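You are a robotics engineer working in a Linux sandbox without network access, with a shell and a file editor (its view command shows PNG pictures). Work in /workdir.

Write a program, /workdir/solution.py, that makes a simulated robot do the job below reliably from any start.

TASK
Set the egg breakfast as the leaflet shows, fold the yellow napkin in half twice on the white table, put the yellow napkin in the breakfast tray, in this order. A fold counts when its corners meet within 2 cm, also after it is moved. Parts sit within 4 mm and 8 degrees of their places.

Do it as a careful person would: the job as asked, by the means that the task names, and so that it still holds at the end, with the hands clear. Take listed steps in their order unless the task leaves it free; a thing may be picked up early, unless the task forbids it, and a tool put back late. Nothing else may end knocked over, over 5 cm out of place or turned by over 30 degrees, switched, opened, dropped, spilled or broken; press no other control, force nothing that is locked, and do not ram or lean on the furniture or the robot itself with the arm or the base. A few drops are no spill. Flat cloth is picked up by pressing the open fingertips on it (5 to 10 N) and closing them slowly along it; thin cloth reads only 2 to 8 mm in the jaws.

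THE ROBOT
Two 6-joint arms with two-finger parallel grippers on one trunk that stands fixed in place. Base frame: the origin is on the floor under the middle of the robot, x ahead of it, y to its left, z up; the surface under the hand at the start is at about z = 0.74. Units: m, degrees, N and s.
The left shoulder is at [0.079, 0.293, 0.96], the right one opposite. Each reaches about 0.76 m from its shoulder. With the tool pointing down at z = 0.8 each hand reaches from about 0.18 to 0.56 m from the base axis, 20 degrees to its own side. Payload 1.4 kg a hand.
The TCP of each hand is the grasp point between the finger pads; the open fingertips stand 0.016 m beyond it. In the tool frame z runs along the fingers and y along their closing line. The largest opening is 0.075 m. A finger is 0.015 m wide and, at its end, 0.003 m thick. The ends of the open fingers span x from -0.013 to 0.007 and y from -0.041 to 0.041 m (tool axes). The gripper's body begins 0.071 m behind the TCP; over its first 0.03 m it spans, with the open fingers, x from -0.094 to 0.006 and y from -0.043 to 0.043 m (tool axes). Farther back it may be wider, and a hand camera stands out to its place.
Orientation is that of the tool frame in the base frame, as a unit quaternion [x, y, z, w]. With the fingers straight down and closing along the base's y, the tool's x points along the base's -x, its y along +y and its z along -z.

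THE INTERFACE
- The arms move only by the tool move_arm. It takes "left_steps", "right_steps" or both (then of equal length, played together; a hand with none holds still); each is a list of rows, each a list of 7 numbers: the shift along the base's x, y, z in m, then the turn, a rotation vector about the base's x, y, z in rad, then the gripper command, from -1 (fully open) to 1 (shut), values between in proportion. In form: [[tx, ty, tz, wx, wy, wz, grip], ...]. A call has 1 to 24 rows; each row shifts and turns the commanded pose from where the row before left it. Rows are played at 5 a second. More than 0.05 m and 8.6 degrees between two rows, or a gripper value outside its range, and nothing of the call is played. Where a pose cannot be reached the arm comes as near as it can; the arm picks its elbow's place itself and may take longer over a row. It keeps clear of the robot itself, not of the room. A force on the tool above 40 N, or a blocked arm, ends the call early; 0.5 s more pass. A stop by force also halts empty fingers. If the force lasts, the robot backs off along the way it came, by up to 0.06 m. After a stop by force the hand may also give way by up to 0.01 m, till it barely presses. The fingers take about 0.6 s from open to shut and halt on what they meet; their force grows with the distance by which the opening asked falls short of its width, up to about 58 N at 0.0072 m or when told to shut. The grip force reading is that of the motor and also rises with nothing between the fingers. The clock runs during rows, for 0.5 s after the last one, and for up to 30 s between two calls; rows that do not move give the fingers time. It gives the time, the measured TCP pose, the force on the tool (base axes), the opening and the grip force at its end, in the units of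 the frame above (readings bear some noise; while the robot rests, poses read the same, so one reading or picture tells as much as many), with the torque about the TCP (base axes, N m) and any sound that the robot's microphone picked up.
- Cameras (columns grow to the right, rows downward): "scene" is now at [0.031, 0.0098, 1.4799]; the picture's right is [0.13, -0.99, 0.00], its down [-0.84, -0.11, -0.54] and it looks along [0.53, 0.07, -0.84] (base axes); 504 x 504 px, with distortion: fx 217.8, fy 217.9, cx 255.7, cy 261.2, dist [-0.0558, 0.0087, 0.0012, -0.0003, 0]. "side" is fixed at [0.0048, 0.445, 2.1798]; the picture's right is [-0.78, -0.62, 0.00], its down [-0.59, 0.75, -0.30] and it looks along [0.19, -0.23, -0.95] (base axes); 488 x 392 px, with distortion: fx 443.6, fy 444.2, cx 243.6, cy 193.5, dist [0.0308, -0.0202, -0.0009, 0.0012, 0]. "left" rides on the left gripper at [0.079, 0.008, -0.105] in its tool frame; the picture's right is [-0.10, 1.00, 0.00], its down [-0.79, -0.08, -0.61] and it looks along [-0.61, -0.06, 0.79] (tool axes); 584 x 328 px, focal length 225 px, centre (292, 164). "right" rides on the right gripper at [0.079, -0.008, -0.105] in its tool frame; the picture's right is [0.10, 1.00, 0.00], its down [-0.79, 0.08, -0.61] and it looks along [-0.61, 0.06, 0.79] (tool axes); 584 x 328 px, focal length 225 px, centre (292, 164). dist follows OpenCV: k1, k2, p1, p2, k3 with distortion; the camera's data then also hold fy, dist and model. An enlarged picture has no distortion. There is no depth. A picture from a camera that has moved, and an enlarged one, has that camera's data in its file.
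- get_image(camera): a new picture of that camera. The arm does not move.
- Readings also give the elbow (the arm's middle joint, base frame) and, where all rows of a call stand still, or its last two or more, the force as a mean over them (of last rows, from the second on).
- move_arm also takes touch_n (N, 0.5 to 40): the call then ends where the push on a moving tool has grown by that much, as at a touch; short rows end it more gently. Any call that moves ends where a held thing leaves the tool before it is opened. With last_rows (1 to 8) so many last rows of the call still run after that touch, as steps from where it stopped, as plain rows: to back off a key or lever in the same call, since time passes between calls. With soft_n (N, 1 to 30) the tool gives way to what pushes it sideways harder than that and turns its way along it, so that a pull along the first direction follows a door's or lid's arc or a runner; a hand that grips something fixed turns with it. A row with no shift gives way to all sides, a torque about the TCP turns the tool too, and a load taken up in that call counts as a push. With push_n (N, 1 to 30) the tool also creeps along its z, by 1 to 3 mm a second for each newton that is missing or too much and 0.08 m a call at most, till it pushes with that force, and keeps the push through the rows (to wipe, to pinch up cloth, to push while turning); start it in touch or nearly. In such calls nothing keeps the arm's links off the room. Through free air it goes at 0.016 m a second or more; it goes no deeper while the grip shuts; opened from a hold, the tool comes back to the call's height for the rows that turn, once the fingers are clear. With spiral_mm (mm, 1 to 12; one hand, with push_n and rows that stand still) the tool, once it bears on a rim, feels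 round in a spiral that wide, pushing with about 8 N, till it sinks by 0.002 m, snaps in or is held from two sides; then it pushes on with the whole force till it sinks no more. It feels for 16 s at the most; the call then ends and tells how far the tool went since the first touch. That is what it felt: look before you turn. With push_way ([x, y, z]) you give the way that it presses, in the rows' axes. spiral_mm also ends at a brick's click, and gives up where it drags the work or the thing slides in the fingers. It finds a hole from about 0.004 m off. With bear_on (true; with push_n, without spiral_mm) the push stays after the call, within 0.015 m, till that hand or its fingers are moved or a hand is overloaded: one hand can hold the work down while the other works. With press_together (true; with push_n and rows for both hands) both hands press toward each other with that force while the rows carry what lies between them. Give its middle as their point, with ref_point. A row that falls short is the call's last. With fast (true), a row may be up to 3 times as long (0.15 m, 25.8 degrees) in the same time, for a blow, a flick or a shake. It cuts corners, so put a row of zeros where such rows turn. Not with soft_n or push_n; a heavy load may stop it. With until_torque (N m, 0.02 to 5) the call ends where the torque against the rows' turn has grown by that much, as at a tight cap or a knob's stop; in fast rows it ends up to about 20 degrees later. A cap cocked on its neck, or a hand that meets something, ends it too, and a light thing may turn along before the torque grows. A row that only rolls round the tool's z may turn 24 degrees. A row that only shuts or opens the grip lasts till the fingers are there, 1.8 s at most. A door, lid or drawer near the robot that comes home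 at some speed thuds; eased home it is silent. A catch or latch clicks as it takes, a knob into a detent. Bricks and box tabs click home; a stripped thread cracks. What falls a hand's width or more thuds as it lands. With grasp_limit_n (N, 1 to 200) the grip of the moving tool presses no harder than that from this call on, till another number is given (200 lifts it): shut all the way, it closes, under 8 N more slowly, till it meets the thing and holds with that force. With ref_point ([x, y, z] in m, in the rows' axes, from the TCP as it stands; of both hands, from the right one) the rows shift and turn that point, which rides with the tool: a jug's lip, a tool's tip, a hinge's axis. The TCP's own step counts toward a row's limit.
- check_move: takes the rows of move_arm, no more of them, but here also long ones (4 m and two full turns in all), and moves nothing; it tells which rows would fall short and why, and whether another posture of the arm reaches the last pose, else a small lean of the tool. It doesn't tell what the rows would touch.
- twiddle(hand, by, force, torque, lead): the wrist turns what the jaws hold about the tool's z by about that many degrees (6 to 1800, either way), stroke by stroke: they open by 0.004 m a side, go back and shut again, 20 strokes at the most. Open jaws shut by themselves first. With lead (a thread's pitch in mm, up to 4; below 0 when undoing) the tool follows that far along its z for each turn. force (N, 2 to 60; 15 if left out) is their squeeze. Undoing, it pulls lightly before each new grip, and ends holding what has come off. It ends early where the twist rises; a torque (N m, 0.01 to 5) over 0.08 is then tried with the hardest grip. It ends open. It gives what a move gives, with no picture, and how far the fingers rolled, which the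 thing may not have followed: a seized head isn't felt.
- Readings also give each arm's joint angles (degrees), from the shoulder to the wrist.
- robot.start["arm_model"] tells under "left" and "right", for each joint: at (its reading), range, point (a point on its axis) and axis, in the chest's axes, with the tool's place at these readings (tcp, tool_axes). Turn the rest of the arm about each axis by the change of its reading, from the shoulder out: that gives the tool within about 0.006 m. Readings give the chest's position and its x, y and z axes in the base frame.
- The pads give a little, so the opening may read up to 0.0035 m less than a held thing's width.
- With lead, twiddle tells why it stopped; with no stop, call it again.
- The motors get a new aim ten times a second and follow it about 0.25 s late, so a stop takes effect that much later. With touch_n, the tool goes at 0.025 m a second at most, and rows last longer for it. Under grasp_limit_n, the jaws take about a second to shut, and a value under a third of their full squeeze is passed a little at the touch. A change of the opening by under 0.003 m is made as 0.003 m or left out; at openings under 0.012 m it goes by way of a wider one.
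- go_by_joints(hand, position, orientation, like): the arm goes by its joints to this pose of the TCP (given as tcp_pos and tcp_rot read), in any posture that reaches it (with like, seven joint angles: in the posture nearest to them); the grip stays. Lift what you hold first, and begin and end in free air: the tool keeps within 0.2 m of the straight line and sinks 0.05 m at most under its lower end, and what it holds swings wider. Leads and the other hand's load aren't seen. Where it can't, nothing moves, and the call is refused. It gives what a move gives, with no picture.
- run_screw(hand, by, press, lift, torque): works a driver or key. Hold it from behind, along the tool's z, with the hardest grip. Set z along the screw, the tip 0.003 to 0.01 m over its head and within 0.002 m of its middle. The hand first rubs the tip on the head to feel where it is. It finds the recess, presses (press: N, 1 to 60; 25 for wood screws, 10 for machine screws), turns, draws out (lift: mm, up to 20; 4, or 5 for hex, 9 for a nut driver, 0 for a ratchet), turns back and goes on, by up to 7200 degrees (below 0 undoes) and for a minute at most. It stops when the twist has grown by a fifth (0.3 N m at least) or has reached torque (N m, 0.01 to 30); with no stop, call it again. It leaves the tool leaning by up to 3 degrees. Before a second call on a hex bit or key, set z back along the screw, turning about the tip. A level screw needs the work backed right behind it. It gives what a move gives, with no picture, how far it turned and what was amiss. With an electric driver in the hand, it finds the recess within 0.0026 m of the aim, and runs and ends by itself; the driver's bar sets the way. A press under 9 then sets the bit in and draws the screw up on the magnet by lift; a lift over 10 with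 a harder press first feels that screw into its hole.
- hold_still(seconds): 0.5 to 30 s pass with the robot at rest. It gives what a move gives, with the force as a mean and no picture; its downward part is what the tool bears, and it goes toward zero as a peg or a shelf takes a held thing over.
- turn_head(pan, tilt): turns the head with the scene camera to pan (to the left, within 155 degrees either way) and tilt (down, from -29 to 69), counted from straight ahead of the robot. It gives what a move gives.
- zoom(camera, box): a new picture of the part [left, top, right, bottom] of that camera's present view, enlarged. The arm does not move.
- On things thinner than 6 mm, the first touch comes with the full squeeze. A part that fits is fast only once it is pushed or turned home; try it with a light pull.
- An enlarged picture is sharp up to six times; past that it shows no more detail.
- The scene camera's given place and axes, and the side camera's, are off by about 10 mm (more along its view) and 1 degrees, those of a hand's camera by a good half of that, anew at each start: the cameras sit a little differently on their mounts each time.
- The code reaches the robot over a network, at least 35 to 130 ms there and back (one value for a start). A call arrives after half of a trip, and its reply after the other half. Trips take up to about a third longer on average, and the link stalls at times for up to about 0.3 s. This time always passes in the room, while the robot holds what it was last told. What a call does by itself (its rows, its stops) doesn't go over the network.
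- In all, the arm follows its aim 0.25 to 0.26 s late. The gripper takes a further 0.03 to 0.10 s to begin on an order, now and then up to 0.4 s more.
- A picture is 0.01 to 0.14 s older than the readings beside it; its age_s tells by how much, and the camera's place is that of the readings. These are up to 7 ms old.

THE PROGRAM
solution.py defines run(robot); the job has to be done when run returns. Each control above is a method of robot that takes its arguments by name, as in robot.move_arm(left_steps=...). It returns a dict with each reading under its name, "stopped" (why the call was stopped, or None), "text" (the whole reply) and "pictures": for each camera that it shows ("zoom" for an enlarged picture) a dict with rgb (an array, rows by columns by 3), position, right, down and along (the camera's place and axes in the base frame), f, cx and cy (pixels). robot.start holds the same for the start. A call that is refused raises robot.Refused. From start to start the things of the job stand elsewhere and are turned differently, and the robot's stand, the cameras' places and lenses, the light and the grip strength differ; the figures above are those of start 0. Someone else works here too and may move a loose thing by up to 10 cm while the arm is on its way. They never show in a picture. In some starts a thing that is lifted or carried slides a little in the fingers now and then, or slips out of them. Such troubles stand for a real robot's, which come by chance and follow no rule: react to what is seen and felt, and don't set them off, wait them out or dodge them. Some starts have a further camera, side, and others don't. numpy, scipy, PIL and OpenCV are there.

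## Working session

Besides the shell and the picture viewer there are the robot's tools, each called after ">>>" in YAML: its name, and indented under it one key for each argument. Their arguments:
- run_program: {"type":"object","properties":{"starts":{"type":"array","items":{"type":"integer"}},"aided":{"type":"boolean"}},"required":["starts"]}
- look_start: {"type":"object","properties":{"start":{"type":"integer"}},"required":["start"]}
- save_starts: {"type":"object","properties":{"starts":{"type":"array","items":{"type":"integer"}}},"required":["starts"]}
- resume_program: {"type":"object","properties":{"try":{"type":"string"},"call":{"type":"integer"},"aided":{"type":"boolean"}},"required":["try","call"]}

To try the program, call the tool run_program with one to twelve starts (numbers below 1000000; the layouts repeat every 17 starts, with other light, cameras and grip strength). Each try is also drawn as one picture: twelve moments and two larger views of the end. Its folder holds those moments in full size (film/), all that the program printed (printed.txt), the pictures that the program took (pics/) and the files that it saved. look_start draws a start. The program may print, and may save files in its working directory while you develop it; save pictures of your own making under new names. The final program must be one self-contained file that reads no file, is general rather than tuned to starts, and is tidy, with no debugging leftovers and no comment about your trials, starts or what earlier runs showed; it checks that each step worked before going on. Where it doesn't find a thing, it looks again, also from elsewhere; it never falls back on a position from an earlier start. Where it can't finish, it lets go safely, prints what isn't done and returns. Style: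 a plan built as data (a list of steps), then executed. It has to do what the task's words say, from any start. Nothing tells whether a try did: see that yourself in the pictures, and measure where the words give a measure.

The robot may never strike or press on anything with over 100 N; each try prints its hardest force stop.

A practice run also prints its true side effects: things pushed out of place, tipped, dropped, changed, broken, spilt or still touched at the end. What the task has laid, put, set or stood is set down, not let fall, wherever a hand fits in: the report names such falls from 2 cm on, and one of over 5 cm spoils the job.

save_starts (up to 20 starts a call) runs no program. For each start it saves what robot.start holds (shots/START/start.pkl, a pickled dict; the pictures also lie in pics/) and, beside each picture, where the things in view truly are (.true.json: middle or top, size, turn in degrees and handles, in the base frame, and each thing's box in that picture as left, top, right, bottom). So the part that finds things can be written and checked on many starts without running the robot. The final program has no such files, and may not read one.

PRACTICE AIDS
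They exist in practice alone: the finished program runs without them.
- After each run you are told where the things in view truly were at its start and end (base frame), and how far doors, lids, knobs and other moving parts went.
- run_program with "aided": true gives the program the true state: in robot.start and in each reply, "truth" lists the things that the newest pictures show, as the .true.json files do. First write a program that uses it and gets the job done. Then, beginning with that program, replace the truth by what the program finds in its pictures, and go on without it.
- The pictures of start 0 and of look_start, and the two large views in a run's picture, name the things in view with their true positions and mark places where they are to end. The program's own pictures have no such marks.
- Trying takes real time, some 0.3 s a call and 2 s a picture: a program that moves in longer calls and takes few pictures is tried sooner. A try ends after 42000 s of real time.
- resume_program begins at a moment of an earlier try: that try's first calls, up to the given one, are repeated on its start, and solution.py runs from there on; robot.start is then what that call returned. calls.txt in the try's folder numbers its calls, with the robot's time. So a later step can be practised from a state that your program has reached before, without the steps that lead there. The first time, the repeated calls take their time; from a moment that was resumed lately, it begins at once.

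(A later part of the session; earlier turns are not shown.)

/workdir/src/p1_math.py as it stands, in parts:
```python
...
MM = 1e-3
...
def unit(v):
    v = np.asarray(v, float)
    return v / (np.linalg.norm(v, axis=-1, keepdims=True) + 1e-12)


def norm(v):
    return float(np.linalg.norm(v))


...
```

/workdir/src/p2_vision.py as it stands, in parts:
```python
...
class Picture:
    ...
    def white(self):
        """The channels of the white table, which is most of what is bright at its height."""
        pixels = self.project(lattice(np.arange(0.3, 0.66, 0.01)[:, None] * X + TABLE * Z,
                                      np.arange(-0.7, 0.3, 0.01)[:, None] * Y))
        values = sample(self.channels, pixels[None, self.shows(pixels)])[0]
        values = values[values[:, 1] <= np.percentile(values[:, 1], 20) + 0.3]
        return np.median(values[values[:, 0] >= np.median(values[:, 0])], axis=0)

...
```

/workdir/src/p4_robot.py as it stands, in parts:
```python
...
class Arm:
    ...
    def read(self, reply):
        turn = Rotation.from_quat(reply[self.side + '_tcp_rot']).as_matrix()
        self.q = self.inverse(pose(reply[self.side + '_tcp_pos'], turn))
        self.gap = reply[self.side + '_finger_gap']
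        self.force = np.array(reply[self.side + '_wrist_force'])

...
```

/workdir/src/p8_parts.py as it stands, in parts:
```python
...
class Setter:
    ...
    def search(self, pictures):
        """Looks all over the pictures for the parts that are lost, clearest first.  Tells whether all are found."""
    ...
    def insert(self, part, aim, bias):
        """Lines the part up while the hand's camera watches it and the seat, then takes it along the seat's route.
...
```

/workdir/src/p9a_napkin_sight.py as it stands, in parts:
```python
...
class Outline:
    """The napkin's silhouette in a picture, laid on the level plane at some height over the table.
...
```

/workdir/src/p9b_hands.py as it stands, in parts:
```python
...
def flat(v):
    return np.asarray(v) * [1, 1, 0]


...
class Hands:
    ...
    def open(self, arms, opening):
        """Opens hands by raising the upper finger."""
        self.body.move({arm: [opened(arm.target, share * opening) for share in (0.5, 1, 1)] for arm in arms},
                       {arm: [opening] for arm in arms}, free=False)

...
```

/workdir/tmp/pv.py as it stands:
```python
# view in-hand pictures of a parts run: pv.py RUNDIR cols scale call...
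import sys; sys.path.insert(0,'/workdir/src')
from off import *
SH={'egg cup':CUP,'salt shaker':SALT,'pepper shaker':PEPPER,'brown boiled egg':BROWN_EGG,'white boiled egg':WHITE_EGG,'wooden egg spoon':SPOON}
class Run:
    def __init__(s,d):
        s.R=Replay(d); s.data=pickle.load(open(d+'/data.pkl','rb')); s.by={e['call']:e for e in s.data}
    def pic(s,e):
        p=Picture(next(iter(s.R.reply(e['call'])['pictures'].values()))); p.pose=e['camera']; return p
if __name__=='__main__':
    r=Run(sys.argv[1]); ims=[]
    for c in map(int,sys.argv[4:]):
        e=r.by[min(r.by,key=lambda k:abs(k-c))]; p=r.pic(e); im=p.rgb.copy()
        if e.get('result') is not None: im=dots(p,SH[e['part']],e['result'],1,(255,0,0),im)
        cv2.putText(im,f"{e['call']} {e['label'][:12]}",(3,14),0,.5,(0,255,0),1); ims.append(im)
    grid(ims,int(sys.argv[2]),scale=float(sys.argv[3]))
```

```bash
cd /workdir; sed -n 285,336p src/p9c*.py; cat tmp/k9.py; cat src/x_spy.py | cut -c1-220
```

```text
    # ---- the first fold

    def fold_once(self):
        """Hangs the napkin from its near corners, lays its free half out towards the robot, and brings the held half back on it."""
        corner, other = self.take(self.bring, SHEET)[2:]
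        other = self.corner(None, other, (-X, -Y), 0.08)
        along, hold = unit(corner - other), flat(fingertips(self.left.pose) - corner)
        insets, tail = {self.left: -hold @ along}, hold @ np.cross(along, Z)
        self.raise_hem(other, insets[self.left])
        insets[self.right] = self.straddle(other)
        Drape(self, insets, tail).fold()
        corners = self.strip()
        left, ahead = map(unit, sides(corners))
        Corner(self, corners[2], unit(ahead - left)).tidy()
        Corner(self, corners[3], unit(ahead + left)).tidy()

    def raise_hem(self, corner, inset):
        """Lifts the left hand until the near hem rises steeply from its other corner."""
        arm, start = self.left, fingertips(self.left.pose)
        way = corner + (max(self.width, self.length) - inset) * self.SAIL - start
        self.hands.glide([{arm: (start + [across, across, up] * way, slanted(-48, 27 + 28 * up), (15, 20, 25))}
                          for across, up in ((0.06, 0.25), (0.4, 0.7), (1, 1))], 0.09, rest=2)
        self.insist(arm)

    def straddle(self, corner):
        """Grips the rising hem with the right hand, and returns about how far from its corner."""
        arm, opening, wish = self.right, 0.07, slanted(heading(self.SAIL) / DEG + 3, 36, 0)
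        for up in np.array([42, 58, 74]) * MM:
            self.cell.park(arm)
            corner = self.corner(None, corner, (level(-140 * DEG),), 0.06)
            point = corner + np.array([8.2, 29.5, 33]) * MM + (up - 45 * MM) * self.SAIL + 13 * MM * wish[:, 2]
            T = self.hands.posture(arm, point, wish, (10, 10, 8), [-0.05 * wish[:, 2]], opening=opening)
            before = shifted(T, -0.05 * T[:3, 2])
            with suppress(Trouble):
                self.cell.travel({arm: before}, {arm: opening})
                self.body.settle({arm: before}, 1.5 * MM, 2)
                self.body.move({arm: arm.line(T, 0.05)}, rest=1, free=False)
                self.body.play({arm: [arm.aim] * 6}, {arm: [0.05, 0.03, 0.015, 0]}, grasp_limit_n=200)
                if self.holds(arm):
                    return up - 5 * MM
                self.body.grip(arm, opening, 2)
                self.body.move({arm: arm.line(before, 0.06)}, free=False)
        raise Trouble("the napkin's second corner cannot be gripped")

    # ---- the second fold

    def fold_again(self):
        """Turns the strip's left end over, and lays it on the right end."""
        arm, spot = self.left, on_table(self.strip()[3] + 0.045 * X + 0.03 * Y, STRIP.thickness)

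        def wish(ahead, turned):
import sys,re,json,glob,numpy as np
f=lambda v:','.join('%d'%round(x) for x in np.ravel(v))
for run in sys.argv[1:]:
  A=[]
  for d in sorted(glob.glob(f'runs/{run}_start*')):
    L=open(d+'/log.txt').read().split('\n'); s=d.split('start')[1]; S={}
    for l in L:
        m=re.search(r'\] +(both|hang 0|fold \d|release \d|FOLD 1) (\[\[.*?\]\])',l)
        if m: S[m.group(1)]=(np.array(json.loads(m.group(2))),{a:np.array(json.loads(r.group(1))) for a in 'LR' for r in [re.search(a+r'(\[.*?\])g',l)] if r})
    if 'FOLD 1' not in S: continue
    g=lambda p:next((re.sub(r'.*\] '+p,'',l).replace(' ','') for l in L if re.search(r'\] '+p,l)),'')
    K,H=S['hang 0']; E=S['FOLD 1'][0]; land=S[max(k for k in S if k.startswith('fold'))]
    hem=[re.sub(r'.*hem err','',l).replace(' ','') for l in L if 'hem err' in l][-1]
    sg=[re.sub(r'.*err','',l).replace(' ','') for l in L if re.search('sight (left|right)',l)][2:4]
    print(s,'hang R',f(H['R'][2]-K[0,2]),'L',f(H['L'][2]-K[1,2]),'K3-R',f(K[3]-H['R']),'K2-L',f(K[2]-H['L']),'| w',f(np.linalg.norm(land[0][1]-land[0][0])),f(np.linalg.norm(E[2]-E[3])),'| hand-low',f((land[1]['R']-land[0][0])[:2]),f((land[1]['L']-land[0][1])[:2]),'sightLR',*sg,'| e',f(E[3]-E[0]),f(E[2]-E[1]),'|',g('insets'),hem)
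import sys, itertools
VIEWS=[(0,10,0,.42),(35,10,-15,.38),(-30,25,10,.34)]
def corners(robot): return np.array(robot.truth['yellow napkin'][0]['own_corners'])
def I(v): return np.round(np.asarray(v)*1000).astype(int).tolist()
def offs(K):
    if max(norm(K[0]-K[i]) for i in (1,2,3))<.15: return f'{I(K[1:]-K[0])} max {max(I([norm(a-b) for a,b in itertools.combinations(K,2)]))}'
    return ' '.join(f'{i}-{j}:{I(K[i]-K[j])}' for i,j in ((3,0),(2,1)) if norm(K[i]-K[j])<.12)
def virtual(c):
    for (x,r),sh in zip(TRAY.RINGS,(CUP,SALT,PEPPER,CUP)):
        T=c.belief.tray@pose([x,TRAY.RING_Y,TRAY.FLOOR]); c.things.append(Thing(sh,T))
        if sh is CUP: c.things.append(Thing(BROWN_EGG,shifted(T,.019*Z)))
def watch(robot,c,F,hands=True):
    L,R=arms=c.body.arms; H=F.hands; robot.cloth=[]; look=c.belief.look; count={}
    if getattr(robot.__dict__.get('data'),'append',None) is None: robot.data=[]
    def keep(*k):
        p=look(*k)
        robot.data.append(dict(call=len(robot.log)-1,camera=p.pose,arms=[a.pose for a in arms],gaps=[a.gap for a in arms],K=corners(robot),x=c.belief.x.copy(),left=c.left)); return p
    c.belief.look=keep
    def state(): return ' '.join(f'{a.side[0].upper()}{I(fingertips(a.pose)-TABLE*Z)}g{mm(a.gap)}' for a in arms if abs(a.pose[1,3])<.62 and a.pose[0,3]>.24)
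    def shots(label,eyes=()):
        y=c.belief.tray[1,3]; c.belief.look(None,box(.2,.7,y+.08,y+.6) if 'tray' not in label or label[-1] in '01' else box(.25,.7,y-.2,y+.25)); K=corners(robot)
        robot.say('   ',label,I(K-TABLE*Z),offs(K),state())
        for a in eyes: c.belief.look(a)
    def caller(depth=2):
        f=sys._getframe(depth)
        while f.f_code.co_name in ('draw','h','drag','haul','<lambda>'): f=f.f_back
        n=f.f_code.co_name.replace('_',' '); count[n]=count.get(n,-1)+1; return f'{n} {count[n]}'
    def after(obj,name,fn):
        f=getattr(obj,name)
        def h(*a,**k):
            who=caller()  if name in ('glide','stroke') else None
            try: r=f(*a,**k)
            except Trouble as e: robot.say('TROUBLE',name,e); raise
            fn(who,r,*a,**k); return r
        setattr(obj,name,h)
    post=H.posture; whys=[]
    def posture(arm,point,wish,*a,**k):
        T=post(arm,point,wish,*a,**k); J=H.crowding(arm,T,**{n:v for n,v in k.items() if n in ('opening','others','room')})
        whys.append(f"{arm.side[0]}{(rotvec(wish.T@T[:3,:3])/DEG).round().astype(int).tolist()}".replace(' ','')+(f'J{J:.0f}' if J>1.5 else '')); return T
    H.posture=posture
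    def flush():
        odd=[w for w in whys if 'J' in w]; del whys[:]; return ' '.join(odd)
    def glided(who,r,keys,*a,**k):
        odd=flush()
        if odd: robot.say('      keys',odd)
        shots(who,list(keys[0]) if hands and k.get('rest') else ())
    after(H,'glide',glided)
    def stroked(who,r,arm,keys,*a): robot.say('stroke',I(fingertips(keys[0])[:2]),I((fingertips(keys[-1])-fingertips(keys[0]))[:2]),'did',I(r[:2]),flush()); shots(who)
    after(H,'stroke',stroked)
    feel=c.belief.feel
    def felt(arm,spot,n,o,q=None):
        at=lambda:fingertips(arm.true(arm.q if q is None else q,arm.errors)); p=at(); feel(arm,spot,n,o,q); robot.say('felt' if q is None else 'rehearsed',n,mm(at()-p))
    c.belief.feel=felt
    def near(P): K=corners(robot); return I((P-K[np.linalg.norm(K-P,axis=1).argmin()])[:2])
    after(F,'survey',lambda who,r,*a:robot.say('survey',I(np.linalg.norm(sides(r[1]),axis=1)),round(heading(sides(r[1])[1])/DEG),[near(P) for P in r[1]],'   seen',I(corners(robot)-TABLE*Z),offs(corners(robot))))
    after(F,'corner',lambda who,r,arm,n,*a:robot.say('sight '+arm.side if arm else 'corner','HIDDEN' if r is n else '','moved',I((r-n)[:2]),'err',near(r)))
    after(F,'jutting',lambda who,r,n,*a:robot.say('jutting',I(r[0]),'over',I(r[1]-c.left),'moved',I((r-n)[:2]),'true',I(corners(robot)-[0,c.left,TABLE])))
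    after(F,'grip',lambda who,r,P,*a:(robot.say('grip',r,'hold',I(P-fingertips(L.pose)),flush()),shots('gripped',[L])))
    after(F,'straddle',lambda who,r,*a:(robot.say('straddle',I(r),I((corners(robot)[3]-fingertips(R.pose))@R.pose[:3,:3]),flush()),shots('both',[R])))
    after(F,'find_edges',lambda who,r:robot.say('edges',I(c.near-robot.truth['white table'][0]['top'][0]+.35),I(c.left-robot.truth['white table'][0]['top'][1]-.708),flush()))
    for n in ('present','take','bring','free','turn_packet'): after(F,n,lambda *a:None)
    see=Drape.see0=getattr(Drape,'see0',Drape.see_inset)
    def see_inset(s,arm): see(s,arm); robot.say('insets',I(list(s.insets.values())),'tail',I(s.tails[L]),'skew',round(s.skew))
    Drape.see_inset=see_inset
    hem=Drape.hem0=getattr(Drape,'hem0',Drape.see_hem)
    def see_hem(s): hem(s); robot.say('hem err',*map(near,s.corners.values()))
    Drape.see_hem=see_hem
    mv=c.body.move
    def move(paths,*a,**k):
        r=mv(paths,*a,**k)
        for arm,p in paths.items():
            e=arm.pose[:3,3]-p[-1][:3,3]
            if norm(e)>12*MM and 'pushes' not in k and sys._getframe(1).f_code.co_name not in ('travel','stroke'): robot.say('  off',sys._getframe(1).f_code.co_name,arm.side,I(e))
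        return r
    c.body.move=move; return shots
def start_cloth(robot):
    c=Cell(robot); F=Folder(c); L,R=c.body.arms; c.park(L,R); c.find_tray(); shots=watch(robot,c,F)
    for a in (R,L): robot.say('calib',c.calibrate(a))
    return c,F,shots
def cloth(robot,c,F,shots):
    F.free(); virtual(c); F.find_edges(); F.fold_once(); c.park(*c.body.arms); shots('FOLD 1'); F.fold_again(); c.park(*c.body.arms); shots('FOLD 2'); F.put_in_tray()
    try: F.check_tray()
    finally: shots('IN tray'); robot.say('bed',I(apply(inv(c.belief.tray),corners(robot))-TRAY.BED))
```

```bash
cd /workdir; cat > tmp/k12.py <<'P'
import sys,re,json,glob,numpy as np
f=lambda v:','.join('%d'%round(x) for x in np.ravel(v))
for run in sys.argv[1:]:
  for d in sorted(glob.glob(f'runs/{run}_start*')):
    L=open(d+'/log.txt').read().split('\n'); s=d.split('start')[1]; S={}
    for l in L:
        m=re.search(r'\] +(both|hang 0|fold \d|release \d|FOLD 1) (\[\[.*?\]\])',l)
        if m: S[m.group(1)]=(np.array(json.loads(m.group(2))),{a:np.array(json.loads(r.group(1))) for a in 'LR' for r in [re.search(a+r'(\[.*?\])g',l)] if r})
    if 'FOLD 1' not in S: continue
    ks=[k for k in ('hang 0','fold 2','fold 3','fold 4') if k in S]
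    ins=next((re.sub(r'.*insets ','',l).replace(' ','').split('tail')[0] for l in L if 'insets' in l),'')
    print(s,ins,'K3-R',' '.join(f(S[k][0][3]-S[k][1]['R']) for k in ks),'| K3-K0',f((S['fold 4'][0][3]-S['fold 4'][0][0])),'>',f((S['release 1'][0][3]-S['release 1'][0][0])),'|| K2-L',f(S['fold 4'][0][2]-S['fold 4'][1]['L']),'K2-K1',f((S['fold 4'][0][2]-S['fold 4'][0][1])),'>',f((S['release 1'][0][2]-S['release 1'][0][1])))
P
python3 tmp/k12.py 034 035
```

```text
221 [19,25] K3-R -30,-15,6 -21,-20,16 -22,-17,16 -21,-17,16 | K3-K0 4,11,38 > -12,14,10 || K2-L -19,21,9 K2-K1 18,7,27 > -2,2,2
223 [18,29] K3-R -19,-28,-6 -18,-31,-7 -17,-31,-6 -14,-33,0 | K3-K0 14,1,21 > 9,5,1 || K2-L -15,20,7 K2-K1 14,-1,21 > 7,-3,1
225 [19,30] K3-R -19,-31,-8 -18,-36,-3 -17,-36,-1 -7,-34,10 | K3-K0 16,2,34 > -6,4,7 || K2-L -15,18,8 K2-K1 11,-1,22 > -2,-2,0
226 [19,30] K3-R -12,-36,-4 -5,-38,1 -4,-36,5 -2,-37,6 | K3-K0 23,0,28 > 3,6,6 || K2-L -15,21,9 K2-K1 12,-2,21 > -3,-4,2
227 [16,32] K3-R -13,-40,0 -12,-38,0 -12,-39,-1 -12,-38,-2 | K3-K0 11,-4,20 > -5,2,0 || K2-L -14,14,5 K2-K1 13,-4,17 > 3,-9,1
230 [20,28] K3-R -17,-27,-9 -10,-31,2 -9,-31,4 -8,-31,6 | K3-K0 17,0,29 > 2,1,2 || K2-L -17,19,9 K2-K1 15,2,21 > 6,2,0
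231 [19,33] K3-R -21,-38,-5 -16,-36,-2 -14,-37,-1 -12,-36,2 | K3-K0 11,1,22 > -1,9,5 || K2-L -19,16,10 K2-K1 8,-4,22 > 4,1,1
232 [22,31] K3-R -15,-34,-9 -16,-39,-5 -9,-39,8 -10,-40,8 | K3-K0 14,-5,32 > 10,-1,10 || K2-L -18,17,11 K2-K1 14,2,24 > 3,4,5
234 [20,31] K3-R -12,-34,-1 -8,-36,4 -3,-29,14 -1,-26,15 | K3-K0 20,6,38 > -6,6,14 || K2-L -18,20,9 K2-K1 15,-1,23 > -2,-4,5
235 [18,33] K3-R -4,-30,5 -1,-35,4 -1,-36,4 0,-35,5 | K3-K0 23,6,30 > -5,12,11 || K2-L -19,17,8 K2-K1 15,1,22 > -2,-2,3
236 [15,30] K3-R -23,-35,-6 -19,-37,2 -21,-36,0 -21,-36,0 | K3-K0 3,1,17 > -13,8,-3 || K2-L -16,13,8 K2-K1 13,-1,22 > 4,-1,1
237 [22,36] K3-R -23,-34,-6 -20,-34,-3 -20,-34,-4 -21,-26,-12 | K3-K0 1,10,12 > -14,10,14 || K2-L -12,22,8 K2-K1 7,-1,21 > -14,-2,0
238 [18,25] K3-R -20,-29,-10 -18,-34,-2 -10,-31,9 -12,-33,6 | K3-K0 21,1,30 > 4,8,6 || K2-L -17,21,9 K2-K1 19,0,22 > 5,-3,5
239 [22,26] K3-R -13,-26,-3 -5,-32,4 -4,-33,4 0,-30,8 | K3-K0 9,41,27 > -1,33,8 || K2-L -13,22,8 K2-K1 20,3,22 > 10,-4,4
240 [17,32] K3-R -18,-31,-1 -9,-30,7 -8,-31,7 -4,-26,12 | K3-K0 28,8,34 > 8,7,5 || K2-L -11,21,7 K2-K1 21,3,20 > 15,1,3
241 [22,29] K3-R -15,-32,-6 -6,-38,7 -4,-37,10 -7,-38,9 | K3-K0 23,3,31 > 12,8,7 || K2-L -17,27,11 K2-K1 14,4,27 > 2,-1,1
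242 [18,38] K3-R -19,-42,-4 -15,-42,-2 -14,-42,-1 -17,-38,-9 | K3-K0 9,6,15 > -8,10,2 || K2-L -15,19,8 K2-K1 16,2,24 > -2,-7,5
243 [19,27] K3-R -14,-28,-6 -8,-33,2 -5,-30,7 -2,-26,11 | K3-K0 31,6,32 > -13,9,9 || K2-L -15,19,8 K2-K1 17,1,24 > 4,1,3
244 [21,32] K3-R -17,-37,-3 -15,-37,-2 -14,-39,1 -12,-38,5 | K3-K0 23,-6,27 > 4,0,3 || K2-L -10,18,6 K2-K1 24,-5,18 > 15,-3,1
247 [14,26] K3-R -29,-24,-2 -25,-26,-1 -24,-28,0 -20,-28,6 | K3-K0 16,3,28 > -4,8,1 || K2-L -21,16,8 K2-K1 13,1,21 > 6,0,0
248 [21,35] K3-R -17,-42,0 -14,-43,2 -14,-43,-1 -16,-39,-10 | K3-K0 13,0,13 > 2,0,1 || K2-L -19,16,9 K2-K1 9,-7,21 > -3,-4,1
251 [21,31] K3-R -10,-33,-5 -10,-34,-3 -9,-35,-1 -4,-33,8 | K3-K0 25,-8,29 > 6,-7,6 || K2-L -18,27,11 K2-K1 20,4,23 > 12,7,0
252 [21,30] K3-R -9,-29,-1 -7,-36,0 -8,-36,-3 0,-32,8 | K3-K0 25,5,29 > 3,8,8 || K2-L -20,22,10 K2-K1 15,4,23 > 3,1,11
254 [15,37] K3-R -27,-35,-5 -22,-36,-4 -24,-32,-4 -22,-33,-4 | K3-K0 7,11,19 > -4,11,1 || K2-L -17,12,6 K2-K1 9,-6,21 > 8,0,7
```

```bash
cd /workdir; cat > tmp/k13.py <<'P'
import sys,re,json,glob,numpy as np
f=lambda v:','.join('%d'%round(x) for x in np.ravel(v))
A=[]
for run in sys.argv[1:]:
  for d in sorted(glob.glob(f'runs/{run}_start*')):
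    L=open(d+'/log.txt').read().split('\n'); s=d.split('start')[1]; S={}
    for l in L:
        m=re.search(r'\] +(both|hang 0|fold \d|release \d|FOLD 1) (\[\[.*?\]\])',l)
        if m: S[m.group(1)]=(np.array(json.loads(m.group(2))),{a:np.array(json.loads(r.group(1))) for a in 'LR' for r in [re.search(a+r'(\[.*?\])g',l)] if r})
    if 'release 1' not in S or 'fold 4' not in S: continue
    K0=np.array(json.loads(re.search(r'seen (\[\[.*?\]\])',next(l for l in L if 'survey' in l)).group(1)))
    length=np.linalg.norm(K0[1]-K0[2]); K,H=S['hang 0']; E=S['release 1'][0]; Hl=S['fold 4'][1]
    st=json.loads(re.search(r'straddle \d+ (\[.*?\])',[l for l in L if 'straddle' in l][-1]).group(1))
    r=[length,length-np.linalg.norm(H['R']-K[0]),Hl['R'][0]-E[3,0],length-np.linalg.norm(H['L']-K[1]),Hl['L'][0]-E[2,0],-(K[3]-H['R'])[0],*st,(S['fold 4'][0]-E)[0,0],(S['fold 4'][0]-E)[1,0],Hl['R'][0]-S['fold 4'][0][0,0],Hl['L'][0]-S['fold 4'][0][1,0]]
    A.append(r); print(run,s,f(r))
A=np.array(A); np.set_printoptions(precision=2,suppress=True,linewidth=200); print(A.mean(0),A.std(0)); print(np.corrcoef(A.T)[[2,4]])
P
python3 tmp/k13.py 033 034 035 | tail -42; grep -E "hem err|sight (left|right)|insets" runs/035_start239/log.txt | head -8 | cut -c1-140
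```

```text
033 204 360,42,36,33,27,30,28,-21,-22,0,0,34,32
033 205 360,35,30,33,28,24,35,-7,-17,3,0,25,35
033 206 360,12,3,27,31,14,34,-17,-7,1,-1,30,28
033 207 360,25,25,36,27,24,38,-20,-22,0,0,21,31
033 208 360,25,42,31,30,15,28,-17,-8,0,-1,29,26
033 209 359,23,38,29,36,26,36,-15,-23,1,-1,23,26
033 210 359,21,22,30,22,10,33,-17,-10,2,0,23,28
033 213 360,27,19,33,33,6,34,-21,-11,1,0,23,34
033 214 360,29,39,27,26,19,41,-19,-11,0,0,22,33
033 217 361,28,19,32,34,7,29,-19,-9,0,-1,19,33
033 218 361,27,26,35,35,10,24,-20,-9,3,-1,24,34
033 220 361,29,22,29,30,15,41,-17,-14,3,-1,20,25
034 221 360,50,38,34,39,30,34,-18,-22,1,0,25,37
034 223 360,25,19,30,21,19,28,-17,-12,0,-1,28,29
034 225 360,29,30,31,27,19,41,-13,-12,1,-1,23,26
034 226 359,24,24,32,28,12,29,-21,-13,2,-2,25,27
034 227 359,25,29,32,24,13,36,-15,-14,1,0,23,27
034 230 360,31,23,32,26,17,23,-19,-8,0,0,25,32
034 231 360,27,25,29,23,21,35,-12,-16,1,0,23,27
034 232 360,30,15,37,28,15,42,-15,-13,1,-1,24,32
034 234 361,30,26,33,34,12,27,-19,-9,-1,-1,21,33
034 235 361,26,31,34,35,4,33,-20,-11,3,-1,23,34
034 236 359,26,39,31,25,23,39,-18,-17,2,0,24,29
034 237 361,26,36,26,33,23,39,-9,-15,0,0,22,19
035 238 360,27,29,32,30,20,37,-16,-15,0,-1,33,36
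035 239 360,40,14,30,23,13,31,-21,-11,4,0,9,33
035 240 360,24,24,30,17,18,27,-16,-13,0,0,32,32
035 241 359,22,20,33,28,15,36,-22,-17,2,-1,30,31
035 242 360,30,36,30,32,19,42,-12,-15,2,-1,26,31
035 243 359,23,46,30,27,14,26,-21,-10,0,-1,33,32
035 244 359,27,32,33,19,17,37,-13,-14,1,0,35,34
035 247 360,25,40,32,28,29,33,-12,-19,0,0,36,34
035 248 360,35,28,30,30,17,40,-14,-16,1,-1,29,28
035 251 361,23,23,32,25,10,32,-14,-6,0,-1,29,38
035 252 361,28,25,36,30,9,25,-20,-10,3,-2,25,35
035 254 361,30,33,34,18,27,41,-17,-18,0,0,29,26
[360.02  27.93  27.94  31.6   28.03  17.11  33.72 -16.78 -13.58   1.06  -0.58  25.69  30.75] [0.6  6.36 8.89 2.51 5.09 6.65 5.51 3.58 4.41 1.2  0.6  5.23 3.97]
[[-0.19  0.24  1.   -0.02  0.11  0.48  0.1   0.19 -0.4  -0.24  0.19  0.31 -0.06]
 [ 0.31  0.17  0.11  0.12  1.   -0.12 -0.04 -0.11 -0.05  0.12 -0.37 -0.22  0.11]]
[73 t=138 r=784] insets [22, 26] tail 31 skew -5
[76 t=145 r=888] hem err [3, -5] [-3, 10]
[79 t=148 r=933] hem err [3, -5] [-11, 45]
[84 t=153 r=992] sight left  moved [-3, 4] err [0, -4]
[85 t=153 r=994] sight right HIDDEN moved [0, 0] err [-19, 46]
[90 t=155 r=1024] sight left  moved [-1, 0] err [-1, -5]
[91 t=155 r=1025] sight right HIDDEN moved [0, 0] err [-19, 46]
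[185 t=292 r=1825] sight left  moved [20, -26] err [-4, -2]
```

```bash
cd /workdir; ls lab tmp/*.py | tr '\n' ' ' | cut -c1-900; cat tmp/lab.py | head -20 | cut -c1-200; grep -E "fold [0-9]|release|hang" runs/035_start243/log.txt | cut -c1-200 | head -12
```

```text
tmp/a.py tmp/b.py tmp/bat.py tmp/bat2.py tmp/bat3.py tmp/c.py tmp/cal.py tmp/cal1.py tmp/cal2.py tmp/cal3.py tmp/cal4.py tmp/cap.py tmp/cor.py tmp/cv.py tmp/d8.py tmp/e1.py tmp/e2.py tmp/e3.py tmp/ed.py tmp/ed1.py tmp/edit1.py tmp/edit2.py tmp/eo.py tmp/ext.py tmp/ext2.py tmp/fake.py tmp/fake2.py tmp/fakec.py tmp/fakep.py tmp/feas.py tmp/feas2.py tmp/feas3.py tmp/fine.py tmp/fing.py tmp/ft.py tmp/ft2.py tmp/ft3.py tmp/g.py tmp/g2.py tmp/g3.py tmp/geo.py tmp/guard.py tmp/guard2.py tmp/guard3.py tmp/h.py tmp/ih.py tmp/jl.py tmp/jl2.py tmp/jl3.py tmp/jl4.py tmp/jl5.py tmp/jl6.py tmp/jl7.py tmp/k.py tmp/k10.py tmp/k11.py tmp/k12.py tmp/k13.py tmp/k2.py tmp/k3.py tmp/k4.py tmp/k5.py tmp/k6.py tmp/k7.py tmp/k8.py tmp/k9.py tmp/kin_in.py tmp/kp.py tmp/lab.py tmp/late.py tmp/mv.py tmp/ov.py tmp/ov2.py tmp/p8_ctx12.py tmp/path.py tmp/pl.py tmp/pl2.py tmp/plt.py tmp/pv.py tmp/pw.py tmp/pz.py tmp/s
# python3 tmp/lab.py RUN scale cols "label1,label2" starts...   scene zooms by label (label:n = n-th such); label+L / label+R = next hand picture
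import sys,re,pickle,glob,cv2,numpy as np
run,scale,cols,labels=sys.argv[1],float(sys.argv[2]),int(sys.argv[3]),sys.argv[4].split(','); ims=[]
for s in sys.argv[5:]:
    d=f'runs/{run}_start{s}'; log=pickle.load(open(d+'/log.pkl','rb')); files=sorted(glob.glob(d+'/pics/*.png')); nums=sorted({int(f.split('/')[-1].split('_')[0]) for f in files})
    ks=[k for k,l in enumerate(log) if l[2].get('pictures')]; num=dict(zip(ks,nums)) if len(ks)==len(nums) else dict(zip(ks[::-1],nums[::-1]))
    lines=open(d+'/log.txt').read().split('\n')
    for lab in labels:
        m=re.match(r'([^:+<]+)(?::(-?\d+))?(?:([+<])([LR])(\d*))?$',lab); name,n,way,hand,skip=m.groups(); n=int(n or 0); skip=int(skip or 0)
        hit=[int(l[1:].split()[0]) for l in lines if re.search(r'\] +'+re.escape(name)+r' \[\[',l)] or [int(l[1:].split()[0]) for l in lines if '] '+name in l]
        im=None
        if len(hit)>max(n,-n-1):
            k=hit[n]; cam='zoom'
            if hand:
                cam=dict(L='left',R='right')[hand]; c=[j for j in ks if cam in log[j][2]['pictures'] and (j>k if way=='+' else j<=k)]; c=c if way=='+' else c[::-1]; k=c[skip] if len(c)>skip else None
            if k in num:
                im=cv2.imread(f'{d}/pics/{num[k]:03d}_{cam}.png')
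        if im is None: im=np.zeros((8,8,3),np.uint8)
        else:
            if hand: im=im[:,40:544]
[77 t=148 r=790]     hang 0 [[340, 63, 25], [323, 417, 32], [291, 388, 374], [294, 57, 353]]  L[309, 380, 359]g1.7 R[308, 85, 359]g1.7
[82 t=155 r=900]     fold 0 [[400, 37, 0], [385, 393, 0], [528, 396, 238], [526, 44, 220]]  L[539, 379, 222]g1.7 R[537, 74, 224]g1.7
[85 t=157 r=937]     fold 1 [[397, 33, 0], [401, 390, 0], [565, 386, 201], [578, 33, 180]]  L[575, 370, 184]g1.7 R[589, 64, 186]g1.7
[88 t=162 r=987]     fold 2 [[401, 33, 0], [399, 390, 0], [437, 387, 84], [433, 28, 77]] 3-0:[32, -5, 77] 2-1:[38, -3, 84] L[449, 367, 73]g1.7 R[441, 61, 75]g1.7
[94 t=164 r=1019]     fold 3 [[401, 33, 0], [399, 390, 0], [420, 391, 53], [433, 34, 56]] 3-0:[32, 1, 56] 2-1:[21, 1, 53] L[434, 372, 44]g1.7 R[438, 64, 49]g1.7
[100 t=167 r=1052]     fold 4 [[401, 32, 0], [399, 390, 0], [416, 391, 24], [432, 38, 32]] 3-0:[31, 6, 32] 2-1:[17, 1, 24] L[431, 372, 16]g1.7 R[434, 64, 21]g1.7
[105 t=171 r=1099]     release 0 [[401, 32, 0], [400, 390, 0], [417, 391, 24], [388, 41, 9]] 3-0:[-13, 9, 9] 2-1:[17, 1, 24] L[431, 372, 16]g1.7 R[387, 64, 83]g17.7
[108 t=175 r=1134]     release 1 [[401, 32, 0], [400, 390, 0], [404, 391, 3], [388, 41, 9]] 3-0:[-13, 9, 9] 2-1:[4, 1, 3] L[400, 407, 84]g17.7 R[387, 65, 83]g17.7
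```

```bash
cd /workdir; python3 tmp/lab.py 035 0.62 5 "fold 2,fold 3,fold 4,release 0,release 1" 243 240 247 && echo ok
```

```text
ok
```

View /workdir/tmp/m.png

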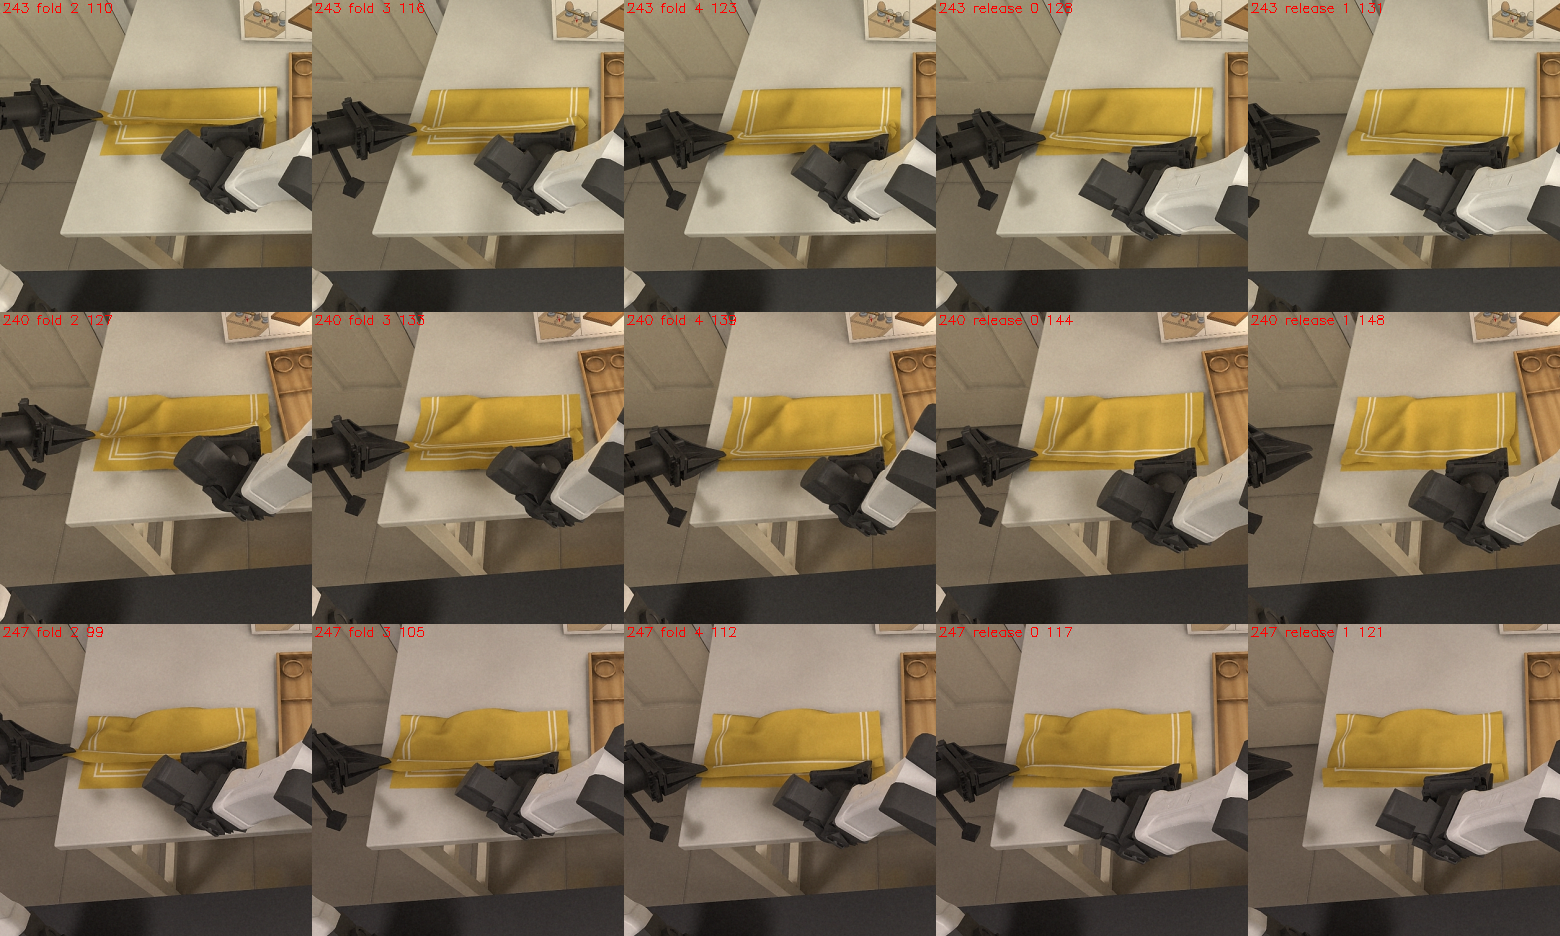

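```bash
cd /workdir; cat > tmp/k14.py <<'P'
# where the fold line lies (head picture at the landing), from the true lower corners, at both ends
import sys,re,json,glob; sys.path.insert(0,'tmp'); sys.path.insert(0,'src')
from pv import *
f=lambda v:','.join('%d'%round(x) for x in np.ravel(v)); A=[]
for run in sys.argv[1:]:
  for d in sorted(glob.glob(f'runs/{run}_start*')):
    L=open(d+'/log.txt').read().split('\n'); s=d.split('start')[1]; S={}
    for l in L:
        m=re.search(r'^\[(\d+).*\] +(fold \d|release \d) (\[\[.*?\]\])',l)
        if m: S[m.group(2)]=(int(m.group(1)),np.array(json.loads(m.group(3))),{a:np.array(json.loads(r.group(1))) for a in 'LR' for r in [re.search(a+r'(\[.*?\])g',l)] if r})
    if 'release 1' not in S: continue
    r=Run(d); ks=[k for k in S if k.startswith('fold')][2:]; row=[]
    for k in ks+['release 1']:
        e=r.by[S[k][0]]; p=r.pic(e); o=Outline(p,p.white(),4*MM); K=e['K']; left=unit(flat(K[1]-K[0])); ahead=np.cross(left,Z)
        u=(o.points-K[0])@left; v=(o.points-K[0])@ahead; w=(K[1]-K[0])@left
        row.append([v[(u>a)&(u<a+.04)].max()*1e3 for a in (.01,w-.05)])
    E=S['release 1'][1]; H=S[ks[-1]][2]; row=np.array(row); K=S[ks[-1]][1]
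    res=[*row[-2],H['R'][0]-E[3,0],H['L'][0]-E[2,0],(E[3]-E[0])[0],(E[2]-E[1])[0],H['R'][0]-K[0,0],H['L'][0]-K[1,0]]; A.append(res)
    print(run,s,'R',f(row[:,0]),'L',f(row[:,1]),'efftail',f(res[2:4]),'e',f(res[4:6]),'lowmove',f((S['release 1'][1]-S['fold 1'][1])[:2,0]))
A=np.array(A); print(A.mean(0),A.std(0)); print(np.corrcoef(A.T)[[2,3]])
P
python3 tmp/k14.py 034 035
```

```text
034 221 R 166,168,166,163 L 164,164,161,161 efftail 38,39 e -12,-2 lowmove -9,13
034 223 R 172,176,178,178 L 167,174,178,179 efftail 19,21 e 9,7 lowmove -1,6
034 225 R 164,165,167,163 L 162,162,162,162 efftail 30,27 e -6,-2 lowmove 2,1
034 226 R 161,161,161,164 L 163,164,164,165 efftail 24,28 e 3,-3 lowmove -2,2
034 227 R 163,162,162,161 L 161,161,163,163 efftail 29,24 e -5,3 lowmove 11,-3
034 230 R 181,176,176,174 L 164,165,165,165 efftail 23,26 e 2,6 lowmove -4,4
034 231 R 161,161,161,164 L 163,163,159,161 efftail 25,23 e -1,4 lowmove -1,0
034 232 R 163,163,162,166 L 161,161,163,162 efftail 15,28 e 10,3 lowmove -3,9
034 234 R 143,146,154,148 L 156,159,158,158 efftail 26,34 e -6,-2 lowmove 1,1
034 235 R 158,157,157,162 L 153,154,153,153 efftail 31,35 e -5,-2 lowmove 15,-12
034 236 R 163,161,159,159 L 172,169,168,170 efftail 39,25 e -13,4 lowmove 0,5
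034 237 R 164,163,163,162 L 163,163,163,164 efftail 36,33 e -14,-14 lowmove -2,2
035 238 R 171,173,179,176 L 158,157,158,157 efftail 29,30 e 4,5 lowmove -10,7
035 239 R 174,176,180,181 L 170,170,170,172 efftail 14,23 e -1,10 lowmove 5,0
035 240 R 179,178,179,183 L 181,181,181,181 efftail 24,17 e 8,15 lowmove -1,1
035 241 R 179,179,179,183 L 164,163,164,163 efftail 20,28 e 12,2 lowmove -5,6
035 242 R 167,167,167,165 L 175,172,172,174 efftail 36,32 e -8,-2 lowmove 4,-6
035 243 R 163,161,162,160 L 161,162,161,161 efftail 46,27 e -13,4 lowmove 4,-1
035 244 R 183,179,178,176 L 165,163,164,165 efftail 32,19 e 4,15 lowmove 0,0
035 247 R 172,164,162,160 L 167,169,170,170 efftail 40,28 e -4,6 lowmove 0,9
035 248 R 172,166,164,163 L 160,161,160,160 efftail 28,30 e 2,-3 lowmove -8,8
035 251 R 162,167,168,168 L 165,167,167,166 efftail 23,25 e 6,12 lowmove -4,1
035 252 R 158,161,164,159 L 167,160,162,163 efftail 25,30 e 3,3 lowmove 17,-9
035 254 R 181,175,175,173 L 180,176,177,180 efftail 33,18 e -4,8 lowmove -5,1
[167.64 165.15  28.54  27.08  -1.21   3.21  26.33  30.92] [8.12 6.59 7.85 5.32 7.49 6.36 5.54 4.2 ]
[[-0.37 -0.13  1.    0.27 -0.79 -0.26  0.41 -0.09]
 [-0.53 -0.66  0.27  1.   -0.41 -0.76 -0.2   0.16]]
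```

```bash
cd /workdir; for d in runs/035_start*; do echo -n "${d##*start} "; grep -E "survey \[1[0-9][0-9], 1" $d/log.txt | head -1 | sed -E 's/.*survey (\[[^]]*\]).*/\1/' | tr '\n' ' '; grep -cE "fold again [0-9]+ \[" $d/log.txt | tr '\n' ' '; grep -E "TIDY" $d/log.txt | sed -n 3p | sed -E 's/.*span [0-9]+//; s/, /,/g'; done; grep -E "fold again" runs/035_start240/log.txt | cut -c1-210 | sed 's/, /,/g'
```

```text
238 [179, 155] 5  K0321 u [10,10,7,1] v [-1,7,-3,3] z [0,1,15,11] max 17
239 [175, 159] 5  K0321 u [2,34,20,6] v [1,1,2,2] z [0,1,1,8] max 32
240 [179, 166] 5  K0321 u [7,8,1,5] v [-2,6,13,4] z [0,1,3,2] max 16
241 [177, 169] 5  K0321 u [8,8,1,15] v [-1,8,10,9] z [0,1,1,13] max 18
242 [169, 178] 5  K0321 u [5,7,10,19] v [2,-6,-3,-8] z [0,1,1,1] max 18
243 [173, 165] 5  K0321 u [5,3,7,5] v [17,2,-6,3] z [0,1,7,7] max 24
244 [174, 173] 5  K0321 u [5,3,10,6] v [-2,2,11,-1] z [0,3,3,3] max 14
247 [179, 168] 5  K0321 u [5,9,7,10] v [2,-1,8,1] z [0,1,14,12] max 16
248 [169, 166] 5  K0321 u [1,2,7,5] v [8,5,6,5] z [0,0,15,16] max 17
251 [172, 168] 5  K0321 u [12,2,7,16] v [4,14,10,1] z [0,3,2,0] max 19
252 [170, 173] 5  K0321 u [4,8,0,11] v [1,6,7,-1] z [0,6,7,7] max 13
254 [176, 175] 5  K0321 u [3,10,8,20] v [1,-3,15,2] z [0,1,1,5] max 18
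[194 t=312 r=1843]     fold again 0 [[388,31,0],[397,87,131],[405,85,132],[397,35,2]] [[9,56,131],[17,54,132],[9,4,2]] max 144 L[421,90,122]g1.7
[198 t=314 r=1869]     fold again 1 [[388,31,0],[398,56,80],[406,54,80],[398,33,2]] [[10,25,80],[18,23,80],[10,2,2]] max 85 L[421,61,74]g1.7
[202 t=316 r=1900]     fold again 2 [[388,32,0],[397,42,43],[404,41,44],[398,34,4]] [[9,10,43],[16,9,44],[10,2,4]] max 48 L[419,48,39]g1.7
[206 t=318 r=1936]     fold again 3 [[387,32,0],[397,37,21],[405,35,21],[396,34,1]] [[10,5,21],[18,3,21],[9,2,1]] max 28 L[420,41,16]g1.7
[210 t=323 r=1995]     fold again 4 [[388,32,0],[394,30,2],[403,26,3],[396,33,1]] [[6,-2,2],[15,-6,3],[8,1,1]] max 16 L[400,-5,75]g11.7
```

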